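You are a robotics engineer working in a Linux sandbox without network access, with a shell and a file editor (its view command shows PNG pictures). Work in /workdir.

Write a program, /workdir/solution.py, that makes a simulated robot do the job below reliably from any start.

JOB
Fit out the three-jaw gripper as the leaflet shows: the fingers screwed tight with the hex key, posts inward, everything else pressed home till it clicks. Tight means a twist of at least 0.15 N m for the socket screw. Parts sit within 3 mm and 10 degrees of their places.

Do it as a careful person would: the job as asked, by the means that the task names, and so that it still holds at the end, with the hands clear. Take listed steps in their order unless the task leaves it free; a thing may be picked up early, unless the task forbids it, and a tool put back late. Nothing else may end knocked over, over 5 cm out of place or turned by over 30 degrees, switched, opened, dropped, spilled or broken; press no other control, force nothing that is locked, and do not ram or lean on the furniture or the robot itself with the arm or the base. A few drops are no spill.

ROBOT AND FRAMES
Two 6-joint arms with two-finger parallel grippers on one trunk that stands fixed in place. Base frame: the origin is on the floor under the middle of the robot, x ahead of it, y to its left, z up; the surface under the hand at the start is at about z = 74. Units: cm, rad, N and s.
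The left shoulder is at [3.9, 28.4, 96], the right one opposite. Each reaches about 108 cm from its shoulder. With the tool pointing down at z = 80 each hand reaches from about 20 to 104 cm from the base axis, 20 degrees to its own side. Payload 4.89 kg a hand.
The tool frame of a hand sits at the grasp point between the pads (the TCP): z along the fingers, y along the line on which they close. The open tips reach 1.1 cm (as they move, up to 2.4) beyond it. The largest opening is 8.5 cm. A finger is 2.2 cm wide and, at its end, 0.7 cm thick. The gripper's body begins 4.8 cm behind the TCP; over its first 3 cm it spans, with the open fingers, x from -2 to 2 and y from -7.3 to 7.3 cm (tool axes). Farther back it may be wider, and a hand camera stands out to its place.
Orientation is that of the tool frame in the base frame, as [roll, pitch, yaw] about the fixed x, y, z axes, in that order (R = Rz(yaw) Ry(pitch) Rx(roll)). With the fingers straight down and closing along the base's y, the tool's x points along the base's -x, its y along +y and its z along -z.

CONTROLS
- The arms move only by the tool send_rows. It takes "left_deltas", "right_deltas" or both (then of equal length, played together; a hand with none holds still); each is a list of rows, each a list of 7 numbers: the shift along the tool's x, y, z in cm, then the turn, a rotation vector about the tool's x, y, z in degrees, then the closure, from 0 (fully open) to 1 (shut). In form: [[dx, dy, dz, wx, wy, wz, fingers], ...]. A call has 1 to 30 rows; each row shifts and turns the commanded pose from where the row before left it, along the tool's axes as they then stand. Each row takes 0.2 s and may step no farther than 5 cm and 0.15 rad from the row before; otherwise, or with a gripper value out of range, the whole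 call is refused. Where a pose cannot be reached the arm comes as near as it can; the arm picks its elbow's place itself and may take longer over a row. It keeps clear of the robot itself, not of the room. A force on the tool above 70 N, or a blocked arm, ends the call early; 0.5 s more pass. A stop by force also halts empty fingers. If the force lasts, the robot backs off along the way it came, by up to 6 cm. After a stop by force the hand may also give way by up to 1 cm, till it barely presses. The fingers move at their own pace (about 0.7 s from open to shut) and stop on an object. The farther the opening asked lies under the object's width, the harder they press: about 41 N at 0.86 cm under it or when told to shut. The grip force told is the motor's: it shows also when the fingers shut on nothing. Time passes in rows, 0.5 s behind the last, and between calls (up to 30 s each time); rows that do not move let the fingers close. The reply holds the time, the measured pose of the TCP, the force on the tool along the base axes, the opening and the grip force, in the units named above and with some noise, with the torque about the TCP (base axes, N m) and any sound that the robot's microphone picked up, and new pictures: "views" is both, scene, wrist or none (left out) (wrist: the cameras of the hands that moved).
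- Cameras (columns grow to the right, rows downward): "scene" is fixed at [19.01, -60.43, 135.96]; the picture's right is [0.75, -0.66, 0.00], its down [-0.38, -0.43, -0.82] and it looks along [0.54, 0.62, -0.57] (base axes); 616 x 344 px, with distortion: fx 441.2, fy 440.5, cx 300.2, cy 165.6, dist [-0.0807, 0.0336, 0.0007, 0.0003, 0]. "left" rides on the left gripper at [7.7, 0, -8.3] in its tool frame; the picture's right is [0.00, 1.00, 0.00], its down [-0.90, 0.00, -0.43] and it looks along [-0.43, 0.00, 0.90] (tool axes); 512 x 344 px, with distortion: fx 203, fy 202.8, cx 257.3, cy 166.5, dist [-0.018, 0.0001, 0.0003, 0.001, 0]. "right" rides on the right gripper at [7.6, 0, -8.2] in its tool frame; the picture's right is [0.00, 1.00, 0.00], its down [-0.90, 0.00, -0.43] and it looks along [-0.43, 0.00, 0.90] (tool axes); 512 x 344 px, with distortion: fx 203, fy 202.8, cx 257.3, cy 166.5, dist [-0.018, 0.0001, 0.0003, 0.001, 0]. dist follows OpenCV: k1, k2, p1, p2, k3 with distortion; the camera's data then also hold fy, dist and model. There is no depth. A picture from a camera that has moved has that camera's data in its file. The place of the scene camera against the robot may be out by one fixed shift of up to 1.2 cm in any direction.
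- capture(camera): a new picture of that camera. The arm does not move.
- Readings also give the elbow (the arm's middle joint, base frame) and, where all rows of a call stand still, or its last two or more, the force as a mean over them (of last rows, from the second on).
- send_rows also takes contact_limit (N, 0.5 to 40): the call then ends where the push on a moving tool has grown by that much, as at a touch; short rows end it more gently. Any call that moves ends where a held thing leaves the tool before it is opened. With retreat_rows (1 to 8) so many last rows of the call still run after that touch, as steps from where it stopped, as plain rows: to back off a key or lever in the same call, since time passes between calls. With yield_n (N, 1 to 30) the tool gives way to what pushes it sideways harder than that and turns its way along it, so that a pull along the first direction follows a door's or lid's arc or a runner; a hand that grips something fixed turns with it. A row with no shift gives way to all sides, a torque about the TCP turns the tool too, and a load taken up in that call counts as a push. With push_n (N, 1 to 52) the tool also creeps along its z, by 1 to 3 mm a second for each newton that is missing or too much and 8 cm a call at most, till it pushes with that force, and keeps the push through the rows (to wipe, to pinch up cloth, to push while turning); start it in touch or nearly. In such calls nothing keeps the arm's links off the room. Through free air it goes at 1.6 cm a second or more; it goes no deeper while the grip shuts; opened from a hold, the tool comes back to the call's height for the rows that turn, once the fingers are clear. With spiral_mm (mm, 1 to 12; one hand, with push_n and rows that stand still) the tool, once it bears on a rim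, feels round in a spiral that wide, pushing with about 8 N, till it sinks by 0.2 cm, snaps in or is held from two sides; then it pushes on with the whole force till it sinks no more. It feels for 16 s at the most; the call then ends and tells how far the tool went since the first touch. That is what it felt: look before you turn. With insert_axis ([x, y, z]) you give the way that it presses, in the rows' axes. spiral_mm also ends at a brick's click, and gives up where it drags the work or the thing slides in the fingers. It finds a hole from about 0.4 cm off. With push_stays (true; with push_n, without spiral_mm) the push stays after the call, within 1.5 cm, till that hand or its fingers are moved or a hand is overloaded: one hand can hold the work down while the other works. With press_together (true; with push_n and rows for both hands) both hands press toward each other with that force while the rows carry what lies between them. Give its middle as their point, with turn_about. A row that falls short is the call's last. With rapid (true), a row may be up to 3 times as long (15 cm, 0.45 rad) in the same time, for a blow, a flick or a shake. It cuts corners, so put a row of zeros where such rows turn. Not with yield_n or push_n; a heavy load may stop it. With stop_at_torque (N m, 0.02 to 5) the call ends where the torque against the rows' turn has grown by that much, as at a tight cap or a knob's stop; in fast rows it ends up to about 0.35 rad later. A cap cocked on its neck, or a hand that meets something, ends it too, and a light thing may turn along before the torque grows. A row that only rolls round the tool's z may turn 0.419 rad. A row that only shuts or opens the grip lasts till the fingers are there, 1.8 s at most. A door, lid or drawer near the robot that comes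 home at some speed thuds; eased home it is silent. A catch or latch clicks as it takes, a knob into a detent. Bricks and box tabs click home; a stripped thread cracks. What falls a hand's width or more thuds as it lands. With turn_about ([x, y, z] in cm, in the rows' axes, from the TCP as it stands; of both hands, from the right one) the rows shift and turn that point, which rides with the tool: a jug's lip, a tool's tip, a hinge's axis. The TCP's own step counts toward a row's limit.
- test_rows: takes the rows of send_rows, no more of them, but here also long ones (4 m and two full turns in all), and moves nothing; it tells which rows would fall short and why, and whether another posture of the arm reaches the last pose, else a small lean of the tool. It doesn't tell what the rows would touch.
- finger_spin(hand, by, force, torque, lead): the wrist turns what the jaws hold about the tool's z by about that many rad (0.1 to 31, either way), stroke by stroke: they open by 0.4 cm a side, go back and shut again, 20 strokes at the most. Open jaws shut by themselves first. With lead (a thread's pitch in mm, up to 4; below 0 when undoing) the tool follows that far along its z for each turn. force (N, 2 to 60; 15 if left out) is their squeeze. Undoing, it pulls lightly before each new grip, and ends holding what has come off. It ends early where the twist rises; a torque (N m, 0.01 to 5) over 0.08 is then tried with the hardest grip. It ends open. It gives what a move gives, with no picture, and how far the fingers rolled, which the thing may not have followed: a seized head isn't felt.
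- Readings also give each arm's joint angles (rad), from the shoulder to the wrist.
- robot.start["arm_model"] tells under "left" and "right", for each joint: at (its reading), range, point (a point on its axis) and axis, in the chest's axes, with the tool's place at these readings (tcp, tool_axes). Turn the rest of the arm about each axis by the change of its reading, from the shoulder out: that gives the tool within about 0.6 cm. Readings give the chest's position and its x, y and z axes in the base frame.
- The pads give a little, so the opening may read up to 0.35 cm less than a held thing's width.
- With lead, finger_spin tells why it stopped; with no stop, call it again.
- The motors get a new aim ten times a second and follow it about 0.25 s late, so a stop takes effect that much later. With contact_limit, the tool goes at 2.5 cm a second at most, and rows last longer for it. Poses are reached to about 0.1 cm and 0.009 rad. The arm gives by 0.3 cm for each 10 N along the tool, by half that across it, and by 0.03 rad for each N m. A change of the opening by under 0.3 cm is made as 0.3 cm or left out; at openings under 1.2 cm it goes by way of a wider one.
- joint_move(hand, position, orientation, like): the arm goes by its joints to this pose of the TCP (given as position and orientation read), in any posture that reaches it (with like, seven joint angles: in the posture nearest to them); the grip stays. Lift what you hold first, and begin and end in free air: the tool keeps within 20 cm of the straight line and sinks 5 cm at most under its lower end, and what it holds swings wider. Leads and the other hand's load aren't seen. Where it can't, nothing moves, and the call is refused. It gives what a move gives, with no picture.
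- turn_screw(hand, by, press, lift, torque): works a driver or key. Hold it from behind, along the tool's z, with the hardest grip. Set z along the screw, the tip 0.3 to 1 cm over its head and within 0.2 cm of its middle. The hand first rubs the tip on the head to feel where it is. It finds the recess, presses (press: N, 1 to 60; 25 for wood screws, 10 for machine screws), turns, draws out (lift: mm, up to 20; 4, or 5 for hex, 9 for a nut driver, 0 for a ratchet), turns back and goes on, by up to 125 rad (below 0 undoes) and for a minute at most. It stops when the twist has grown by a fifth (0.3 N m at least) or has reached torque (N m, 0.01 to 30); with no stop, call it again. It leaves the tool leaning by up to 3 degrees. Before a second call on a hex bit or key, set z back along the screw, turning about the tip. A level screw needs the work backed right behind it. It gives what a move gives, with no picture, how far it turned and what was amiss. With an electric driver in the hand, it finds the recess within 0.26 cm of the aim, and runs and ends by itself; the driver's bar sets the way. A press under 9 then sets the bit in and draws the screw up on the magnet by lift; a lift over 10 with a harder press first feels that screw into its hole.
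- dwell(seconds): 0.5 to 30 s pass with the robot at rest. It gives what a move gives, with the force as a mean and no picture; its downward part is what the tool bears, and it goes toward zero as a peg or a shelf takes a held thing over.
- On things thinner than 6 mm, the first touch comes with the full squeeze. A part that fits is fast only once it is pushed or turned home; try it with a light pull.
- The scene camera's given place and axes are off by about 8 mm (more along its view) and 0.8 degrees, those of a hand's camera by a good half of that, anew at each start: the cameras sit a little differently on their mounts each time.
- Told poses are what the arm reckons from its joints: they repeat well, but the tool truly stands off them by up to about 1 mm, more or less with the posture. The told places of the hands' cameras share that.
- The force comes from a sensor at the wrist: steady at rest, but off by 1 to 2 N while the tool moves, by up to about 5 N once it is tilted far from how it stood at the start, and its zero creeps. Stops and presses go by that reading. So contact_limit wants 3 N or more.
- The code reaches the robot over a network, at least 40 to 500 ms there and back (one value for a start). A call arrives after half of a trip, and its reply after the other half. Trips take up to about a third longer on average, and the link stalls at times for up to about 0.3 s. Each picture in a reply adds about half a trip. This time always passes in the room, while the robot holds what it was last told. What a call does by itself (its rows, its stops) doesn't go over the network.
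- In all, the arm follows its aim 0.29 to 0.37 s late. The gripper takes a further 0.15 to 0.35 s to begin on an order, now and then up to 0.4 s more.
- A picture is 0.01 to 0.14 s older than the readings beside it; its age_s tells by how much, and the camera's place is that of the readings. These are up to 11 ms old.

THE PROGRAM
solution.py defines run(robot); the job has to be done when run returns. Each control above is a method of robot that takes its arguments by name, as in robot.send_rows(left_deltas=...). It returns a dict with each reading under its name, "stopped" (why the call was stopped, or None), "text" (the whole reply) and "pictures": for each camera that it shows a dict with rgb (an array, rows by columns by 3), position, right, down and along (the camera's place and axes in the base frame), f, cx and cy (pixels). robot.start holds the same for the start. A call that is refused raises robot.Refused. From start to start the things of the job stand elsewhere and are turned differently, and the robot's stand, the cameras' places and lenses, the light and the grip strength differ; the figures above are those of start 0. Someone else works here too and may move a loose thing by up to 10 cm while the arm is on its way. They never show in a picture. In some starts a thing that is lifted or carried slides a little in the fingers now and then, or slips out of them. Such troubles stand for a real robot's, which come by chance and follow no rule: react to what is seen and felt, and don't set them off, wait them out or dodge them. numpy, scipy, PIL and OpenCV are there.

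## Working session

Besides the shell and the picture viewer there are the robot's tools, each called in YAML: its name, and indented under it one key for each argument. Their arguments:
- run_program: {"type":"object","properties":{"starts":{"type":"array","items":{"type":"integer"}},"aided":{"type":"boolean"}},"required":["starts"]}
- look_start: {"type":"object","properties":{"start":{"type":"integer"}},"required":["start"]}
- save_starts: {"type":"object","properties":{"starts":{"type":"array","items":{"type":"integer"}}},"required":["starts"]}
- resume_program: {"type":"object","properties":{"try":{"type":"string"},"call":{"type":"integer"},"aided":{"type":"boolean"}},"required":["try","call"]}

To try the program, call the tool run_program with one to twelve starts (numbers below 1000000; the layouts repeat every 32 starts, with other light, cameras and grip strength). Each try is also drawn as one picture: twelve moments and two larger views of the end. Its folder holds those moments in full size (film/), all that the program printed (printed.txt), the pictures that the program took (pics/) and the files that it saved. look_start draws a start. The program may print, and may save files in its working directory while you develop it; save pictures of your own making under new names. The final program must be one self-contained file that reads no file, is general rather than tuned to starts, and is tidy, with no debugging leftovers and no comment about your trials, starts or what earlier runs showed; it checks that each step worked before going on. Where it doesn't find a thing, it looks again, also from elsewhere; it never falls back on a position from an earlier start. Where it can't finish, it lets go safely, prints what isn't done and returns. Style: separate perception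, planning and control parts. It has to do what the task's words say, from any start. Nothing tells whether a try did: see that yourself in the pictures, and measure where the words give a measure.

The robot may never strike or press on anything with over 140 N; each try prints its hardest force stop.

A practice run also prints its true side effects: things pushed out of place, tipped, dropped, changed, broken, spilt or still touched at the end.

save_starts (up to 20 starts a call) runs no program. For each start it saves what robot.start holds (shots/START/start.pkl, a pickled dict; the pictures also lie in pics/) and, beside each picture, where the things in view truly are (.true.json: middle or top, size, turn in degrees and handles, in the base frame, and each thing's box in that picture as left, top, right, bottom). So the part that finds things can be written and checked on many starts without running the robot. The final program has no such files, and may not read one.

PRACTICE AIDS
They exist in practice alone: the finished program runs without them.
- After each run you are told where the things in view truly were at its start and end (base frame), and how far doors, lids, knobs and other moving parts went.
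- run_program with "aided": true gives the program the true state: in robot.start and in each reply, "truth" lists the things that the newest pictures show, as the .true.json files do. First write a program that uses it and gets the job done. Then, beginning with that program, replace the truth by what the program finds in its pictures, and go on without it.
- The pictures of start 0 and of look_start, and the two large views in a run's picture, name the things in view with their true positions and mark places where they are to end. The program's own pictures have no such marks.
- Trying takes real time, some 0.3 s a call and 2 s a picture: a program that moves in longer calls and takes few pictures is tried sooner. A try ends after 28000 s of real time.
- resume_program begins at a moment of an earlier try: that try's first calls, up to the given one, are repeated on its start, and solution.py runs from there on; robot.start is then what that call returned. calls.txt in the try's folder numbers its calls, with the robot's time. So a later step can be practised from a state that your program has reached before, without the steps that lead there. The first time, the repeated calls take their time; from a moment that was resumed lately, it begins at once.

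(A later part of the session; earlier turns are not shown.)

```bash
cd /workdir && sed -n 300,330p src/b_see.py && cat src/c_plan.py
```

```text
        """The height of what a part would lie on: the table, the base plate or a tray."""
        local = self.frame.local(points)
        height = np.zeros(local.shape[:-1])
        for solid in (PLATE, *TRAYS):
            over = (np.abs(local - solid.pose.p) < solid.half)[..., :2].all(-1)
            height[over] = 2 * solid.half[2]
        return TABLE + height

    def near_fixture(self, point, margin=2.0):
        return clearance(FIXTURE, self.frame.local(point)) < margin

    def room(self):
        """The table, the wall at its left, the stores behind, and the leaflet."""
        return [*placed([box(self.front, 80, self.right, self.left, -10, 0),
                         box(-90, 80, self.left + 1.5, self.left + 20, -10, 150),
                         box(self.back, 80, self.right, self.left, 0, 13),
                         box(self.back + 13, 80, self.right, self.left, 0, 60)], self.frame),
                *self.leaflet]

    def obstacles(self, but=None):
        things = [part for part in self.mounted + self.parts if part is not but]
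        return [*self.room(), *placed(FIXTURE, self.frame), *(s for t in things for s in t.solids)]


def smooth_over(image, weight, sigma):
    """A blur that draws only on the weighted pixels."""
    size = image.shape[1::-1]
    stack = cv2.resize(np.dstack([image * weight[..., None], weight]).astype(np.float32), None,
                       fx=0.25, fy=0.25, interpolation=cv2.INTER_AREA)
    stack = cv2.GaussianBlur(stack, (0, 0), sigma / 4) + 0.01 * cv2.GaussianBlur(stack, (0, 0), sigma)
    stack = cv2.resize(stack, size)


# ======================================================================
# Planning
# ======================================================================

TRAVEL = 94.0           # the height at which a hand passes over everything
KEY_TRAVEL = 99.0       # the same with the key in it
PARK = {"left": Pose([50, 35, 102], tool()), "right": Pose([48, -46, 102], tool())}


def first(choices):
    return next(filter(None, choices), None)


def free_yaw(hand, position):
    """The tool's yaw at which the wrist is in the middle of its roll."""
    reach = position[:2] - vec(6, 42 * SIDE[hand])
    return heading(reach) + SIDE[hand] * np.degrees(np.arcsin(13.6 / max(norm(reach), 20)))


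def lean_and_yaw(hand, pose):
    """A pose's orientation as a lean from the vertical and a yaw within the wrist's roll."""
    lean, middle = swing(-UP, pose.R[:, 2]), free_yaw(hand, pose.p)
    return lean, middle + wrap(heading(-turn(-lean) @ pose.R[:, 0]) - middle)


def poses_between(hand, start, end, step):
    """Poses a row apart; the yaw goes the way round that the wrist can follow."""
    a, b = (np.r_[pose.p, *lean_and_yaw(hand, pose)] for pose in (start, end))
    d = b - a
    only_rolls = norm(d[:3]) < 0.1 and norm(d[3:6]) < 0.3
    turning = norm(d[3:6]) + abs(d[6])
    count = max(1, int(np.ceil(max(norm(d[:3]) / step, turning / (22 if only_rolls else 8.4)) - 1e-6)))
    states = [a + d * (i + 1) / count for i in range(count)]
    return [Pose(s[:3], turn(s[3:6]) @ tool(s[6])) for s in states]


def rows_along(hand, path, step):
    rows, last = [], path[0]
    for start, end in zip(path, path[1:]):
        for pose in poses_between(hand, start, end, step):
            change = last.inverse() @ pose
            row = np.r_[change.p, turn_vector(change.R)]
            if abs(row[5]) > 8.5:
                row[:5] = 0
            rows.append(row)
            last = last @ Pose(row[:3], turn(row[3:]))
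    return rows


class Arm:
    """One arm's kinematics; angles count from those at which the robot describes it."""

    def __init__(self, model, chest):
        used = [i for i, axis in enumerate(model["axis"]) if any(axis)]
        self.points = chest @ np.array(model["point"])[used]
        self.axes = np.array(model["axis"])[used] @ chest.R.T
        self.limits = np.degrees(np.array(model["range"]) - np.array(model["at"])[:, None])[used]
        self.tool = chest @ Pose(model["tcp"], np.array(model["tool_axes"]).T)

    def forward(self, angles):
        frame, points, axes = Pose(), [], []
        for point, axis, R in zip(self.points, self.axes, turn(self.axes * angles[:, None])):
            points.append(frame @ point)
            axes.append(frame.R @ axis)
            frame = frame @ Pose(point - R @ point, R)
        return frame @ self.tool, np.array(points), np.array(axes)

    def spine(self, goal):
        """Points along the arm from the elbow to the hand with the tool at a pose; None if that is out of reach."""
        angles = np.zeros(6)
        for _ in range(30):
            pose, points, axes = self.forward(angles)
            z = pose.R[:, 2]
            error = np.r_[goal.p - pose.p, 30 * np.cross(z, goal.R[:, 2])]
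            if norm(error) < 0.05:
                break
            jacobian = np.c_[np.cross(axes, pose.p - points), 30 * (axes - np.outer(axes @ z, z))].T
            step = np.degrees(np.linalg.solve(jacobian.T @ jacobian + 4 * np.eye(6), jacobian.T @ error))
            angles = np.clip(angles + step / max(1, np.abs(step).max() / 25), *(self.limits + vec(10, -10)).T)
        else:
            return None
        if norm((points[3] - points[0])[:2]) < 15.5 or min(points[5, 0], goal.p[0]) < 23:
            return None
        middle = self.limits[5].mean()
        if abs(wrap(turn_vector(goal.R @ pose.R.T) @ axes[5] - middle)) > self.limits[5, 1] - middle - 15:
            return None
        return np.vstack([np.linspace(a, b, 6) for a, b in zip(points[2:], points[3:])])


@cache
def hand_points(gap):
    """Points on the fingers and points on the rest of the hand."""
    solids = hand_solids(gap)
    return np.vstack([s.skin(0.5) for s in solids[:4]]), np.vstack([s.skin(1.2) for s in solids[4:]])


@dataclass
class Grip:
    hand: str
    part: Part
    pose: Pose
    width: float
    opening: float
    ready: bool             # whether the part can go on to its place from this grip, or has to be laid down first

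    @property
    def held(self):
        """The part's pose in the tool frame."""
        return self.pose.inverse() @ self.part.pose

    @property
    def hover(self):
        return self.pose.ahead(-8)


def stands_out(kind):
    """How much of a lying part's head is left free for the second hand."""
    return {PIN: 1.3, SCREW: 1.45}.get(kind, 1.7)


def held_by_head(kind):
    """A lying part's pose in the hand that has taken it over."""
    depth = {PIN: 1.0, SCREW: 0.95}.get(kind, 1.4)
    return Pose([0, 0, tip_reach(2) - depth + kind.half_length], DOWN)


def width_across(kind, z):
    """A part's width under fingers that close across its axis at z."""
    return 2 * float(kind.radius(z + np.linspace(-0.9, 0.9, 7)).max())


def ways_to_hold(part, ready):
    """Each as: the point between the pads, the closing direction, the width, how far the tips may pass, a cost."""
    kind, centre, (along, across, axis) = part.kind, part.pose.p, part.pose.R.T
    if kind is KEY:
        return [(centre + 4.2 * axis, across, 1.9, 1.9, 0)]
    if kind is PAD:
        return [(centre + 0.2 * axis, towards(yaw), 1.8, 0.75, 0) for yaw in range(0, 180, 20)]
    if kind is FINGER:
        bar = centre - 1.6 * axis
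        return [(bar + x * along, across, 2.0, 0.5, abs(x)) for x in (0, 0.8)] + [(bar, along, 5.2, 0.5, 4)]
    across = unit(np.cross(UP, axis))
    deepest = float(kind.radius(kind.half_length)) - 0.12
    if ready:
        z = kind.half_length - stands_out(kind) - 1.1
        return [(centre + z * axis, across, width_across(kind, z), min(deepest, 0.4) if kind is SCREW else deepest, 0)]
    return [(centre + z * axis, turn(UP, skew) @ across, width_across(kind, z), deepest, 2 * abs(z) + abs(skew) / 12)
            for z in (0, 0.8, -0.8) for skew in (0, 20, -20, 40, -40)] + [
        (centre, turn(UP, skew) @ axis, 2 * kind.half_length, deepest, 2 + abs(skew) / 8) for skew in (0, 12, -12)]


def stances(hand, part, ready):
    """Every way worth trying for the fingers to stand round a part, the cheapest first.

    Each as: a cost, the pose of the point midway between the fingertips, the width, how far the tips may pass."""
    lies = part.kind.lies
    rolls = (0,) if ready and not lies else (0, 8, -8, 16, -16) + (() if ready else (26, -26))
    pitches, sides = ((0,), (0,)) if ready else ((0, 12, -12, 24, -24, 36, -36, 48, -48), (0, 0.7, -0.7))
    leans = [(abs(roll) / 8 + abs(pitch) / 15, turn(X, roll) @ turn(Y, pitch)) for roll in rolls for pitch in pitches]
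    found = []
    for (point, way, width, deepest, cost), sign in itertools.product(ways_to_hold(part, ready), (1, -1)):
        y = sign * way
        square = part.axis if ready and lies and part.kind is not SCREW else y
        z = unit(square * square[2] - UP)
        level = np.c_[np.cross(y, z), y, z]
        cost += abs(wrap(heading(-level[:, 0]) - free_yaw(hand, point))) / 200
        for (dearer, lean), x in itertools.product(leans, sides):
            found.append((cost + dearer + abs(x), Pose(point, level @ lean) @ Pose(-x * X), width, deepest))
    return sorted(found, key=lambda stance: stance[0])


class Planner:
    """Chooses grips, places and poses that the arms reach with room to spare."""

    def __init__(self, bench, start):
        chest = Pose(start["chest position"], np.array(start["chest axes"]).T)
        self.bench = bench
        self.arms = {hand: Arm(start["arm_model"][hand], chest) for hand in SIDE}
        self.parked = {hand: np.vstack([self.arms[hand].spine(PARK[hand]), PARK[hand].p]) for hand in SIDE}

    def reaches(self, hand, *poses):
        for pose in poses:
            spine = self.arms[hand].spine(pose)
            if spine is None or clearance(self.bench.room(), spine).min() < 7:
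                return False
            if norm(spine[:, None] - self.parked[OTHER[hand]]).min() < 19:
                return False
        return True

    def nearby(self, point, but=None):
        """The obstacles that a hand at this point could meet, the nearest first."""
        solids = [(s.distance(point), s) for s in self.bench.obstacles(but)]
        return [s for distance, s in sorted(solids, key=lambda pair: pair[0]) if distance < 28]

    @staticmethod
    def has_room(pose, gap, obstacles, margin):
        """Whether the hand stays clear, even if it is off to any side by the margin."""
        fingers, rest = hand_points(round(gap, 1))
        fingers, rest = ((pose @ fingers)[:, None] + ring(margin, 0, 4)), pose @ rest
        for solid in obstacles:
            distance = solid.distance(pose.p)
            if distance < 4 + gap / 2 and solid.distance(fingers).min() < 0.05:
                return False
            if distance < 20 and solid.distance(rest).min() < 0.4 + 1.5 * margin:
                return False
        return True

    def find_grip(self, hand, part, ready, accept=lambda grip: True):
        """The best grip on a part: upright, deep and wide open, as far as its surroundings allow."""
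        if not 22 < norm(part.pose.p[:2] - self.arms[hand].points[0, :2]) < 95:
            return None
        obstacles = self.nearby(part.pose.p, part)
        body = np.vstack([s.skin(0.5) for s in placed(part.kind.solids, part.pose)])
        best, least = None, np.inf
        for cost, tips, width, deepest in stances(hand, part, ready):
            if cost >= least:
                break
            local = tips.local(body)
            between = local[np.abs(local[:, 0]) < 1.15, 1]
            tips, span = tips @ Pose(Y * (between.max() + between.min()) / 2), np.ptp(between)
            grips = [(3 * less + (1.6 / spare) ** 2 - 1, spare / 5,
                      Grip(hand, part, tips.ahead(deepest - less * (deepest - 0.12) - tip_reach(width)),
                           width, min(span + spare, FULL_GAP), ready))
                     for less in (0, 0.3, 0.6, 1) for spare in (1.6, 1.0, 0.6)]
            _, margin, easiest = grips[-1]
            if not (self.has_room(easiest.pose, easiest.opening, obstacles, margin) and accept(easiest)
                    and self.reaches(hand, easiest.pose, easiest.hover.at_height(TRAVEL))):
                continue
            for dearer, margin, grip in sorted(grips, key=lambda choice: choice[0]):
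                way_out = [grip.pose.ahead(-2), grip.pose.ahead(-5), grip.hover, grip.hover.shifted(4 * UP)]
                if (cost + dearer < least and self.has_room(grip.pose, width, obstacles, 0)
                        and all(self.has_room(pose, grip.opening, obstacles, margin) for pose in [grip.pose, *way_out])
                        and all(clearance(obstacles, body + pose.p - grip.pose.p).min() > 0 for pose in way_out)):
                    best, least = grip, cost + dearer
        return best

    def mount_pose(self, hand, kind, held, place, gap):
        """The tool pose that puts a held part at its place on the fixture; round parts may turn as they like."""
        home = self.bench.fixtures[hand] @ place
        obstacles = self.nearby(home.p)
        poses = [home @ Pose(R=turn(UP, yaw)) @ held.inverse() for yaw in ([0] if kind is FINGER else range(0, 360, 15))]
        poses.sort(key=lambda pose: abs(lean_and_yaw(hand, pose)[1] - free_yaw(hand, pose.p)))
        if not self.reaches(hand, poses[0], poses[0].at_height(TRAVEL)):
            return None
        for margin, pose in itertools.product((0.6, 0.3, 0.1), poses[:16]):
            if self.has_room(pose, gap, obstacles, margin):
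                return pose
        return None

    def ready_grip(self, hand, part, place):
        """A grip from which the part can go on to its place: in the same hand, or a lying part in the other."""
        kind = part.kind
        if not kind.lies:
            return self.find_grip(hand, part, True,
                                  lambda g: self.mount_pose(hand, kind, g.held, place, g.width + 1) is not None)
        if self.mount_pose(OTHER[hand], kind, held_by_head(kind), place, 3) is None:
            return None
        return self.find_grip(hand, part, True)

    def any_grip(self, part):
        return first(self.find_grip(hand, part, False) for hand in self.hands_for(part))

    @staticmethod
    def hands_for(part):
        return sorted(SIDE, key=lambda hand: -SIDE[hand] * part.pose.p[1])

    def open_spots(self, hand):
        """Places on bare table where both hands can get at a thing, the roomiest first."""
        bench = self.bench
        spots = bench.frame @ grid(np.arange(bench.front + 7, 8, 1.5), np.arange(-30, 30.1, 1.5))
        spots = spots[spots[:, 0] > 32]
        room = np.minimum(clearance(bench.obstacles()[1:], spots + UP), 7)
        return spots[np.argsort(0.08 * np.abs(spots[:, 1] - 6 * SIDE[hand]) - room)[:40]]

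    def lay_down_pose(self, hand, kind, held, gap):
        """A tool pose that puts a held part on open table."""
        axis = held.R[:, 2]
        if not kind.lies:
            down = -axis
        else:
            down = unit(UP - X) if abs(axis[2]) > 0.8 else unit(UP - axis[2] * axis)
        lean = turn(swing(down, UP))
        for spot, yaw in itertools.product(self.open_spots(hand), (0, 45, -45, 90, -90)):
            turned = Pose(R=tool(free_yaw(hand, spot) + yaw) @ lean)
            part = turned @ held
            lowest = min(s.corners()[:, 2].min() for s in placed(kind.solids, part))
            pose = turned.shifted(spot - vec(*part.p[:2], lowest))
            if self.has_room(pose.shifted(0.5 * UP), gap, self.nearby(spot), 0.6) and self.reaches(hand, pose):
                return pose
        raise Failed(f"there is no room to lay the {kind.name} down")

    def meeting(self, giver, kind, held):
        """The poses of both hands, leaning toward each other, at which one takes the part's head from the other."""
        taker = OTHER[giver]
        head = vec(max(36, self.bench.frame.p[0] - 16), 0, 91)
        taking = Pose(head, turn(X, -45 * SIDE[taker]) @ tool())
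        taking = taking.shifted(-taking.R @ (held_by_head(kind) @ (UP * kind.half_length)))
        R = min((turn(X, -45 * SIDE[giver]) @ tool(yaw) for yaw in (90, -90)),
                key=lambda R: R @ held.R[:, 2] @ taking.R[:, 2])
        R = turn(swing(R @ held.R[:, 2], -taking.R[:, 2])) @ R
        return Pose(head - R @ (held @ (UP * kind.half_length)), R), taking

    def turns_screw(self, hand, place):
        """Whether a hand can work the key over a screw."""
        above = Pose(self.bench.frame @ place.p, tool(free_yaw(hand, self.bench.frame @ place.p)))
        return self.reaches(hand, above.at_height(KEY_TRAVEL), above.at_height(KEY_TRAVEL - 6))

    def gauge_pose(self, hand, length):
        """A tool pose at which the held key's tip stands on open table."""
        for spot in self.open_spots(hand):
            pose = Pose(spot + length * UP, tool(free_yaw(hand, spot)))
            if self.has_room(pose, 2, self.nearby(spot), 0.6) and self.reaches(hand, pose):
                return pose
        raise Failed("there is no room to gauge the key")

    def key_grip(self, key, place):
        """A grip on the key by a hand that can turn this screw, and as many of the others as may be."""
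        hands = sorted(self.hands_for(key), key=lambda hand: -sum(self.turns_screw(hand, p) for p in PLACES[SCREW]))
        return first(self.find_grip(hand, key, True) for hand in hands if self.turns_screw(hand, place))

    def stays_in_reach(self, part):
        """Whether a part could still be taken when all that comes before it is mounted."""
        bench, kinds = self.bench, list(PLACES)
        mounted, parts = bench.mounted, bench.parts
        bench.mounted = [Part(kind, bench.frame @ place) for kind in kinds[:kinds.index(part.kind) + 1]
                         for place in PLACES[kind]]
        bench.parts = []
        grips = [self.find_grip(hand, part, True) for hand in SIDE]
        bench.mounted, bench.parts = mounted, parts
        return any(grips)
```

```bash
cd /workdir && cat src/d_control.py src/e_job.py
```

```text
# ======================================================================
# Control
# ======================================================================

class Hands:
    """Moves the two hands along paths of poses and keeps track of what they were told."""

    def __init__(self, robot):
        self.robot, self.reply, self.clicks = robot, robot.start, 0
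        self.aim = {hand: self.pose(hand) for hand in SIDE}
        self.opening = {hand: 0.0 if self.squeeze(hand) > 10 else self.gap(hand) for hand in SIDE}
        self.headway = {hand: TRAVEL for hand in SIDE}
        self.mount = {hand: Pose(CAMERA_MOUNT.p, CAMERA_MOUNT.R) for hand in SIDE}

    def pose(self, hand):
        R = Rotation.from_euler("xyz", self.reply[hand + "_orientation"]).as_matrix()
        return Pose(self.reply[hand + "_position"], R)

    def gap(self, hand):
        return float(np.clip(self.reply[hand + "_finger_gap"], 0, FULL_GAP))

    def squeeze(self, hand):
        return self.reply[hand + "_gripper_force"]

    def twist(self, hand):
        return self.reply[hand + "_torque"][2]

    def send(self, rows, views="none", **options):
        """Plays six-number rows at the present openings; tells why they were stopped, if so."""
        count = max(map(len, rows.values()))
        deltas = {}
        for hand, own in rows.items():
            closure = float(np.clip(1 - self.opening[hand] / FULL_GAP, 0, 1))
            own = list(own) + [np.zeros(6)] * (count - len(own))
            deltas[hand + "_deltas"] = [[*map(float, row), closure] for row in own]
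        for first in range(0, count, 30):
            piece = {name: own[first:first + 30] for name, own in deltas.items()}
            self.reply = self.robot.send_rows(**piece, **options, views=views if first + 30 >= count else "none")
            self.clicks += "snap" in str(self.reply.get("heard"))
            if self.reply["stopped"]:
                break
        return self.reply["stopped"]

    def move(self, paths, step=4.5, **options):
        rows = {hand: rows_along(hand, [self.aim[hand], *path], step) for hand, path in paths.items()}
        stopped = self.send(rows, **options)
        for hand, path in paths.items():
            self.aim[hand] = self.reckon_aim(hand, path[-1], bool(stopped) or "push_n" in options)
        return stopped

    def reckon_aim(self, hand, goal, cut_short):
        """Where the commanded pose now lies: at the goal, unless the readings say otherwise."""
        now = self.pose(hand)
        error = now.p - goal.p
        p = goal.p + np.where(np.abs(error) > 0.12, error, 0.25 * error)
        if cut_short:
            p[2] = now.p[2]
        return Pose(p, now.R if norm(turn_vector(now.R.T @ goal.R)) > 0.5 else goal.R)

    def go(self, paths, **options):
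        """Moves through free air and makes sure that the hands arrive."""
        for _ in range(3):
            stopped = self.move(paths, **options)
            if stopped:
                raise Failed(f"a move was stopped ({stopped})")
            if all(is_near(self.pose(hand), path[-1], 0.25, 1.5) for hand, path in paths.items()):
                return
            paths = {hand: [path[-1]] * 3 for hand, path in paths.items()}
        raise Failed("an arm does not get where it should")

    def way_to(self, hand, goal):
        """A path to a pose: straight if it is close by, else up, over and down."""
        now, height = self.aim[hand], self.headway[hand]
        if is_near(now.at_height(0), goal.at_height(0), 1.5, 12):
            return [goal]
        return [now.at_height(max(now.p[2], height)), goal.at_height(max(goal.p[2], height)), goal]

    def travel(self, hand, goal):
        self.go({hand: self.way_to(hand, goal)})

    def touch(self, hand, goal, limit=4, step=0.2):
        """Moves toward a pose until something is felt; tells how far short it ended."""
        self.move({hand: [goal]}, step, contact_limit=limit)
        return norm(self.pose(hand).p - goal.p) if self.reply["stopped"] else 0.0

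    def push(self, hand, force, **options):
        """Pushes along the tool for a moment."""
        self.move({hand: [self.aim[hand]] * 4}, push_n=force, **options)

    def roll(self, hand, angle, pivot, pace=12, **options):
        """Rolls the tool clockwise, as seen from above, about a point that rides with it."""
        count = int(np.ceil(abs(angle) / pace))
        stopped = self.send({hand: [vec(0, 0, 0, 0, 0, angle / count)] * count}, turn_about=pivot.tolist(), **options)
        self.aim[hand] = self.pose(hand)
        return stopped

    def back_off(self, hand, distance):
        """Draws back along the tool from a contact; the commanded pose may lie deeper than the tool does."""
        self.move({hand: [self.aim[hand].ahead(-distance)]}, 1.5)

    def set_gap(self, hand, gap):
        self.opening[hand] = gap
        self.send({hand: [np.zeros(6)]})
        return self.gap(hand)

    def holds(self, hand):
        return self.opening[hand] == 0 and self.gap(hand) > 0.35

    def views(self):
        return [View(picture, hand, self.pose(hand), self.mount[hand], self.gap(hand))
                for hand, picture in self.reply["pictures"].items() if hand in SIDE]

    def look(self, paths):
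        """Moves, lets the hands come to rest, and gives what their cameras see."""
        stopped = self.move({hand: [*path, path[-1], path[-1]] for hand, path in paths.items()}, views="wrist")
        if stopped:
            raise Failed(f"a move was stopped ({stopped})")
        return [view for view in self.views() if view.hand in paths]


# ======================================================================
# The job
# ======================================================================

TIGHT = 0.25            # N m, with a margin over the twist that is asked for
SCREW_TRAVEL = 0.8      # from where a screw rests to where it is home


class Job:
    """The leaflet's steps, each made of looking, planning, moving and checking."""

    def __init__(self, robot):
        self.robot, self.hands = robot, Hands(robot)
        self.bench = self.planner = self.key_grip = None
        self.troubles, self.upset = (Failed, robot.Refused), False
        self.held = {}      # hand: the kind of part in it, and that part's pose in the tool frame

    # ---- Looking

    def survey(self, hub, round_=0):
        """Both hands look over their halves of the table, from other places in each round."""
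        stations = [((-14, 34, 0, -10), (5, 34, 0, 0), (5, 14, 0, 0), (-14, 14, 0, -10)),
                    ((-6, 30, 70, 0), (10, 32, 40, 0), (8, 20, 60, 0), (-12, 20, 60, 0))][round_ % 2]
        views = []
        for hand in SIDE:
            self.hands.opening[hand] = FULL_GAP
        for x, y, yaw, pitch in stations:
            views += self.hands.look({hand: self.hands.way_to(hand, Pose(
                [max(hub[0] + x, 36), np.clip(hub[1] + side * y, -42, 40), 95], tool(side * yaw, pitch)))
                for hand, side in SIDE.items()})
        return views

    def circle(self, hand, hub, height):
        """One hand looks at the fixture from four sides."""
        self.make_way(hand)
        views = []
        for yaw in (90, 0, -90, -179):
            pose = Pose([*hub[:2], height], tool(yaw * SIDE[hand]))
            views += self.hands.look({hand: [pose] if views else self.hands.way_to(hand, pose)})
        return views

    def get_bearings(self):
        """Finds the fixture, fits both cameras to it, and finds the parts."""
        fixture, _ = find_fixture(self.hands.views())
        overview = self.survey(fixture.p)
        fixtures, views = {}, list(overview)
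        for hand in SIDE:
            close = self.circle(hand, fixture.p, 86.5)
            fixtures[hand], share = calibrate(close + [v for v in overview[4:] if v.hand == hand], fixture)
            if share < 0.6:
                raise Failed("the gripper's body was not made out")
            views += close
        self.bench = Bench(fixtures, overview)
        self.planner = Planner(self.bench, self.robot.start)
        if not self.take_stock(views):
            self.take_stock(views + self.survey(fixture.p, 1))

    def take_stock(self, views):
        """Finds the loose parts; tells whether all of them showed."""
        bench = self.bench
        wanted = {kind: len(places) - sum(p.kind is kind for p in bench.mounted) for kind, places in PLACES.items()}
        bench.parts = find_parts([Look(view, bench) for view in views], bench, {KEY: 1, **wanted})
        return len(bench.parts) > sum(wanted.values())

    def search(self):
        """Looks for all the loose parts anew, and from more places if some do not show."""
        hub = self.bench.frame.p
        views = self.survey(hub) + self.circle("left", hub, 90.5)
        if not self.take_stock(views):
            self.take_stock(views + self.survey(hub, 1))

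    def sight(self, part, hand, pose):
        """Looks at a part from a pose and corrects its place; tells whether it was where it was thought to be."""
        bench, kind = self.bench, part.kind
        self.make_way(hand)
        look = Look(self.hands.look({hand: self.hands.way_to(hand, pose)})[0], bench)
        for other in bench.parts:
            if other is not part:
                look.hide(other)
        earlier = part.looks if kind.lies and bench.near_fixture(part.pose.p, 1.5) else []
        found = fit_part(kind, part.pose.p, [look, *earlier], bench)
        if not found.plain:
            found = first(find_parts([look], bench, {kind: 1}))
        if found is None:
            bench.parts.remove(part)
            raise Failed(f"the {kind.name} is not where it was seen")
        for flip in (turn(X, 180),) if kind is PIN else (turn(UP, 180),) if kind is KEY else ():
            if np.trace(found.pose.R.T @ part.pose.R) < np.trace((found.pose.R @ flip).T @ part.pose.R):
                found.pose.R = found.pose.R @ flip
        same = is_near(found.pose, part.pose, 0.6, 360 if kind is PAD else 20)
        part.pose, part.quality, part.looks = found.pose, found.quality, found.looks
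        return same

    # ---- Handling

    def make_way(self, hand):
        other = OTHER[hand]
        if not is_near(self.hands.aim[other], PARK[other], 1, 5):
            self.hands.travel(other, PARK[other])

    def grasp(self, part, plan):
        """Takes a part with the grip that a plan gives, after a close look; None if the plan gives none."""
        for _ in range(3):
            grip = plan(part)
            if grip is None:
                return None
            self.hands.opening[grip.hand] = grip.opening
            if self.sight(part, grip.hand, grip.hover):
                break
        grip = plan(part)
        if grip is not None:
            self.close_on(grip)
        return grip

    def close_on(self, grip):
        """Goes down to a part, to the very table for a thin one, takes it and lifts it."""
        hands, hand, kind = self.hands, grip.hand, grip.part.kind
        self.make_way(hand)
        hands.opening[hand] = grip.opening
        hands.go({hand: hands.way_to(hand, grip.hover) + [grip.pose.ahead(-5)]})
        beyond = 0.25 if kind in (PIN, SCREW) else 0
        short = hands.touch(hand, grip.pose.ahead(beyond), 4, 0.35)
        if short > beyond + 0.3:
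            hands.go({hand: [grip.hover]})
            raise Failed(f"something is in the way of the {kind.name}")
        if short:
            hands.back_off(hand, 0.08)
        gap = hands.set_gap(hand, 0)
        if not (abs(gap - grip.width) < 0.45 if grip.ready else gap > 0.4):
            hands.set_gap(hand, grip.opening)
            hands.go({hand: [grip.hover]})
            raise Failed(f"the fingers did not close on the {kind.name}")
        self.bench.parts.remove(grip.part)
        self.held[hand] = kind, grip.held
        hands.headway[hand] = KEY_TRAVEL if kind is KEY else TRAVEL
        if kind is KEY:
            self.key_grip = grip
        hands.go({hand: [grip.pose.ahead(-1.5), grip.hover]}, step=2.5)
        self.check_hold(hand)

    def check_hold(self, hand):
        if not self.hands.holds(hand):
            raise Failed(f"the {self.held.pop(hand)[0].name} slipped from the fingers")

    def lay_down(self, hand):
        """Puts what a hand holds on open table."""
        hands, (kind, held) = self.hands, self.held[hand]
        gap = min(hands.gap(hand) + 1.2, FULL_GAP)
        pose = self.planner.lay_down_pose(hand, kind, held, gap)
        self.make_way(hand)
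        hands.travel(hand, pose.shifted(2 * UP))
        hands.touch(hand, pose.shifted(-0.6 * UP), 4, 0.25)
        self.check_hold(hand)
        lying = hands.pose(hand) @ held
        hands.move({hand: [hands.aim[hand].shifted(0.05 * UP)]})
        hands.set_gap(hand, gap)
        del self.held[hand]
        hands.go({hand: [hands.aim[hand].shifted(8 * UP)]})
        yaw = heading(lying.R[:, 2 if kind.lies else 0])
        self.bench.parts.append(Part(kind, resting(kind, self.bench, *lying.p[:2], yaw), 1.0))

    def relocate(self, part):
        grip = self.grasp(part, self.planner.any_grip)
        if grip is None:
            raise Failed(f"there is no room to grip the {part.kind.name}")
        self.lay_down(grip.hand)

    def hand_over(self, giver):
        """The other hand takes a lying part by its head, so that it points along the fingers."""
        hands, taker, (kind, held) = self.hands, OTHER[giver], self.held[giver]
        giving, taking = self.planner.meeting(giver, kind, held)
        width = 2 * kind.radius(kind.half_length)
        hands.opening[taker] = width + 1.8
        hands.go({giver: hands.way_to(giver, giving.ahead(-4)) + [giving]})
        self.check_hold(giver)
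        hands.go({taker: [taking.ahead(-10), taking.ahead(-2.5)]})
        blocked = hands.touch(taker, taking, 5, 0.4) > 0.3
        if blocked or abs(hands.set_gap(taker, 0) - width) > 0.35:
            hands.set_gap(taker, width + 1.8)
            hands.go({taker: [taking.ahead(-10)]})
            raise Failed(f"the {kind.name} could not be handed over")
        hands.set_gap(giver, hands.gap(giver) + 1.6)
        del self.held[giver]
        self.held[taker] = kind, held_by_head(kind)
        hands.go({giver: [giving.ahead(-4).shifted(taking.R[:, 2]), giving.ahead(-12), PARK[giver]]})
        self.check_hold(taker)
        return taker

    def fetch(self, kind, place):
        """Gets a part of this kind into a hand, ready to be mounted; tells which hand."""
        def plan(part):
            if kind is SCREW and self.bench.near_fixture(part.pose.p, 1):
                return None     # which end is the head does not show against the dark plate
            return first(self.planner.ready_grip(hand, part, place) for hand in self.planner.hands_for(part))

        for _ in range(4):
            parts = sorted((p for p in self.bench.parts if p.kind is kind), key=lambda p: -p.quality)
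            if not parts:
                raise Failed(f"no {kind.name} is to be seen")
            part = first(filter(plan, parts))
            if part is None:
                self.relocate(first(filter(self.planner.any_grip, parts)) or parts[0])
            elif grip := self.grasp(part, plan):
                return self.hand_over(grip.hand) if kind.lies else grip.hand
        raise Failed(f"no good grip on a {kind.name} was found")

    # ---- Mounting

    def insert(self, hand, place):
        """Sets the held part into its place, feeling for it if need be, and lets go; gives the tool's pose there."""
        hands, (kind, held) = self.hands, self.held[hand]
        gap = hands.gap(hand) + 1.2
        home = self.planner.mount_pose(hand, kind, held, place, gap)
        if home is None:
            raise Failed(f"there is no room to mount the {kind.name}")
        entry = 1.45 if kind is PIN else 1.25

        def height():
            return hands.pose(hand).p[2] - home.p[2]

        hands.travel(hand, home.shifted((entry + 1) * UP))
        self.check_hold(hand)
        hands.touch(hand, home.shifted(-0.3 * UP))
        if height() > 0.45:
            hands.push(hand, 8 if kind in (FINGER, SCREW) else 14, spiral_mm=4)
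        if height() > entry - 0.35:
            hands.back_off(hand, 4)
            raise Failed(f"the {kind.name} did not go in")
        hands.set_gap(hand, gap)
        del self.held[hand]
        hands.back_off(hand, 4)
        return home

    def press_home(self, hand, kind, place, R):
        """Presses on a part's top with the shut fingers; tells how far it then stands proud."""
        hands = self.hands
        top = self.bench.fixtures[hand] @ place @ vec(POST * (kind is FINGER), 0, kind.half_length + tip_reach(0))
        pose = Pose(top, R)
        hands.go({hand: [pose.at_height(max(hands.aim[hand].p[2], top[2] + 2)), pose.shifted(2 * UP)]})
        hands.set_gap(hand, 0)
        hands.touch(hand, pose.shifted(-0.7 * UP))
        for force in (6,) if kind in (FINGER, SCREW) else (20, 34, 44):
            clicks = hands.clicks
            if hands.pose(hand).p[2] > top[2] - 0.45:
                hands.push(hand, force)
            if hands.clicks > clicks:
                break
        proud = hands.pose(hand).p[2] - top[2]
        hands.back_off(hand, 4)
        return proud

    def pull_out(self, hand, kind, held, home):
        """Tries a part with a light pull; tells whether it came out, in which case the hand holds it."""
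        hands, width = self.hands, 2 * kind.radius(kind.half_length - 0.2)
        hands.set_gap(hand, width + 1.2)
        hands.go({hand: [home.shifted(2.5 * UP)]})
        hands.touch(hand, home)
        if hands.set_gap(hand, 0) < 0.4:
            raise Failed(f"the {kind.name} is not in its place")
        if hands.touch(hand, hands.aim[hand].shifted(2 * UP), 10, 0.15) and hands.holds(hand):
            hands.set_gap(hand, width + 1.2)
            hands.back_off(hand, 4)
            return False
        self.held[hand] = kind, held
        hands.back_off(hand, 3)
        self.check_hold(hand)
        return True

    def mount(self, kind, place):
        """Mounts one part. A pin clicks one way round only, so one that stays loose is turned over."""
        for _ in range(4):
            hand = self.fetch(kind, place)
            held, clicks = self.held[hand][1], self.hands.clicks
            home = self.insert(hand, place)
            proud = self.press_home(hand, kind, place, home.R)
            if proud < -0.45:
                raise Failed(f"the {kind.name} is not in its place")
            seated = abs(proud) < 0.3 if kind in (FINGER, SCREW) else self.hands.clicks > clicks
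            if kind is PIN and proud < 0.25:
                held = held @ Pose(R=turn(X, 180))
            if seated or not self.pull_out(hand, kind, held, home.shifted(max(proud, 0) * UP)):
                self.bench.mounted.append(Part(kind, self.bench.frame @ place))
                return
            self.lay_down(hand)
        raise Failed(f"the {kind.name} does not go home")

    # ---- Screwing

    def take_key(self, place):
        """Gets the key into a hand that can turn this screw; tells which hand."""
        if self.held and not self.planner.turns_screw(self.key_grip.hand, place):
            self.put_key_back()
        if not self.held:
            key = first(part for part in self.bench.parts if part.kind is KEY)
            if not (key and self.grasp(key, lambda part: self.planner.key_grip(part, place))):
                raise Failed("the key cannot be taken")
        return self.key_grip.hand

    def gauge_key(self, hand):
        """Where the key's tip now is in the tool frame: its reach by touching the table, the rest by sight."""
        hands, tip = self.hands, self.key_grip.held @ KEY_TIP
        pose = self.planner.gauge_pose(hand, tip[2])
        view = hands.look({hand: hands.way_to(hand, pose.shifted(3 * UP))})[0]
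        self.check_hold(hand)
        if not hands.touch(hand, pose.shifted(-2 * UP), 4, 0.17):
            raise Failed("the key does not reach the table")
        tip[2] = hands.pose(hand).p[2] - TABLE + 0.05
        hands.back_off(hand, 3)
        seen = find_key_tip(view, tip[2])
        return tip if seen is None else seen

    def draw_tight(self, hand, tip, zero):
        """Turns on in small steps until the screw holds the twist, then eases off; tells whether it did."""
        hands = self.hands
        for _ in range(10):
            hands.roll(hand, 3, tip, pace=1.5)
            if hands.twist(hand) - zero > TIGHT:
                hands.roll(hand, -6, tip, pace=2)
                return True
        return False

    def tighten(self, place):
        """Drives a screw home in strokes, lifting the key and going back by whole flats, and draws it tight."""
        hands, hand = self.hands, self.take_key(place)
        tip = self.gauge_key(hand)
        head = self.bench.fixtures[hand] @ place @ (UP * SCREW.half_length)
        farthest, end = free_yaw(hand, head) + vec(166, -142)
        yaw, heights = farthest, []

        def over(lift):
            return Pose(head + lift * UP, tool(yaw)) @ Pose(-tip)

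        hands.travel(hand, over(0.8))
        zero = hands.twist(hand)
        for stroke in range(24):
            self.check_hold(hand)
            hands.touch(hand, over(min(heights, default=0) - 0.7), 4, 0.17)
            if stroke and stroke % 3 == 0 and min(heights[-3:]) > min(heights[:-3], default=0) - 0.12:
                hands.push(hand, 7, spiral_mm=3)
                head[:2] = (hands.pose(hand) @ tip)[:2]
            stopped = hands.roll(hand, yaw - end, tip, push_n=4, stop_at_torque=0.1)
            heights.append((hands.pose(hand) @ tip - head)[2])
            if stopped and self.draw_tight(hand, tip, zero):
                hands.back_off(hand, 3)
                if heights[-1] > -SCREW_TRAVEL:
                    raise Failed("the screw binds before it is home")
                return
            hands.back_off(hand, 1.2)
            lean, yaw = lean_and_yaw(hand, hands.aim[hand])
            yaw = farthest - (farthest - yaw - 5) % 60
            hands.go({hand: [Pose(hands.aim[hand].p, turn(lean) @ tool(yaw)), over(heights[-1] + 1)]})
        raise Failed("the screw does not get tight")

    def put_key_back(self):
        """Stands the key in its holder, which is looked for first."""
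        if not self.held:
            return
        hands, bench, grip = self.hands, self.bench, self.key_grip
        hand, key = grip.hand, grip.part
        tip = self.gauge_key(hand)
        look = Look(hands.look({hand: hands.way_to(hand, grip.pose @ Pose([-7, 0, -12]))})[0], bench)
        holder = first(find_parts([look], bench, {HOLDER: 1}))
        if holder and 0.6 < norm((holder.pose.p - key.pose.p)[:2]) < 12:
            key.pose.p[:2] = holder.pose.p[:2]
        home = Pose(key.pose @ KEY_TIP, grip.pose.R) @ Pose(-tip)

        def height():
            return hands.pose(hand).p[2] - home.p[2]

        hands.travel(hand, home.shifted(5 * UP))
        self.check_hold(hand)
        hands.touch(hand, home.shifted(-0.2 * UP), 4, 0.25)
        if height() > 0.5:
            hands.push(hand, 6)
        if height() > 3.5:
            hands.push(hand, 8, spiral_mm=6)
        if height() > 1:
            raise Failed("the key did not go into its holder")
        hands.set_gap(hand, grip.opening)
        del self.held[hand]
        bench.parts.append(key)
        hands.back_off(hand, 8)

    # ---- The whole

    def clear_round_fixture(self):
        """Moves the parts away that would be out of reach once the earlier ones are mounted."""
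        bench = self.bench
        for part in [p for p in bench.parts if clearance(TOWER, bench.frame.local(p.pose.p)) < 5]:
            if not self.planner.stays_in_reach(part):
                self.relocate(part)

    def park(self):
        for hand in SIDE:
            self.make_way(hand)

    def recover(self):
        """Draws the hands back and puts down what they hold."""
        hands = self.hands
        for hand in SIDE:
            if not is_near(hands.aim[hand], PARK[hand], 1, 5):
                hands.back_off(hand, 3)
        for hand, (kind, _) in list(self.held.items()):
            if not hands.holds(hand):
                del self.held[hand]
            elif kind is KEY:
                self.put_key_back()
            else:
                self.lay_down(hand)

    def attempt(self, step, *arguments, tries=6):
        """Does a step; after a failure it tidies up, looks everything over and tries again."""
        for _ in range(tries):
            try:
                if self.upset:
                    self.recover()
                    if self.bench:
                        self.search()
                    self.upset = False
                step(*arguments)
                return True
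            except self.troubles as trouble:
                print(f"Trouble: {trouble}")
                self.upset = True
        return False

    def let_go(self):
        """Leaves the work with empty hands; what cannot be put away is set down where it is."""
        hands = self.hands
        with suppress(*self.troubles):
            self.recover()
        with suppress(*self.troubles):
            for hand in list(self.held):
                hands.touch(hand, hands.aim[hand].at_height(TABLE), 4, 0.4)
                hands.set_gap(hand, min(hands.gap(hand) + 1.5, FULL_GAP))
                hands.back_off(hand, 8)
            self.park()

    def steps(self):
        """What there is to do, in the leaflet's order; each as its name, a method and its arguments."""
        def mounting(*kinds):
            return [(f"mount {kind.name} {i + 1}", self.mount, kind, place)
                    for kind in kinds for i, place in enumerate(PLACES[kind])]

        return [*mounting(BLUE, RED, PUSHER, PIN, FINGER, SCREW),
                *((f"tighten screw {i + 1}", self.tighten, place) for i, place in enumerate(PLACES[SCREW])),
                ("put the key back", self.put_key_back), *mounting(PAD), ("draw the hands back", self.park)]

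    def work(self):
        """Does the job as far as it can; gives the names of the steps that are left."""
        left = self.steps()
        if self.attempt(self.get_bearings, tries=3):
            self.attempt(self.clear_round_fixture, tries=3)
            while left and self.attempt(*left[0][1:]):
                left.pop(0)
        if left:
            self.let_go()
        return [name for name, *_ in left]


def run(robot):
    left = Job(robot).work()
    print("Not done: " + ", ".join(left) if left else "The gripper is fitted out.")
```

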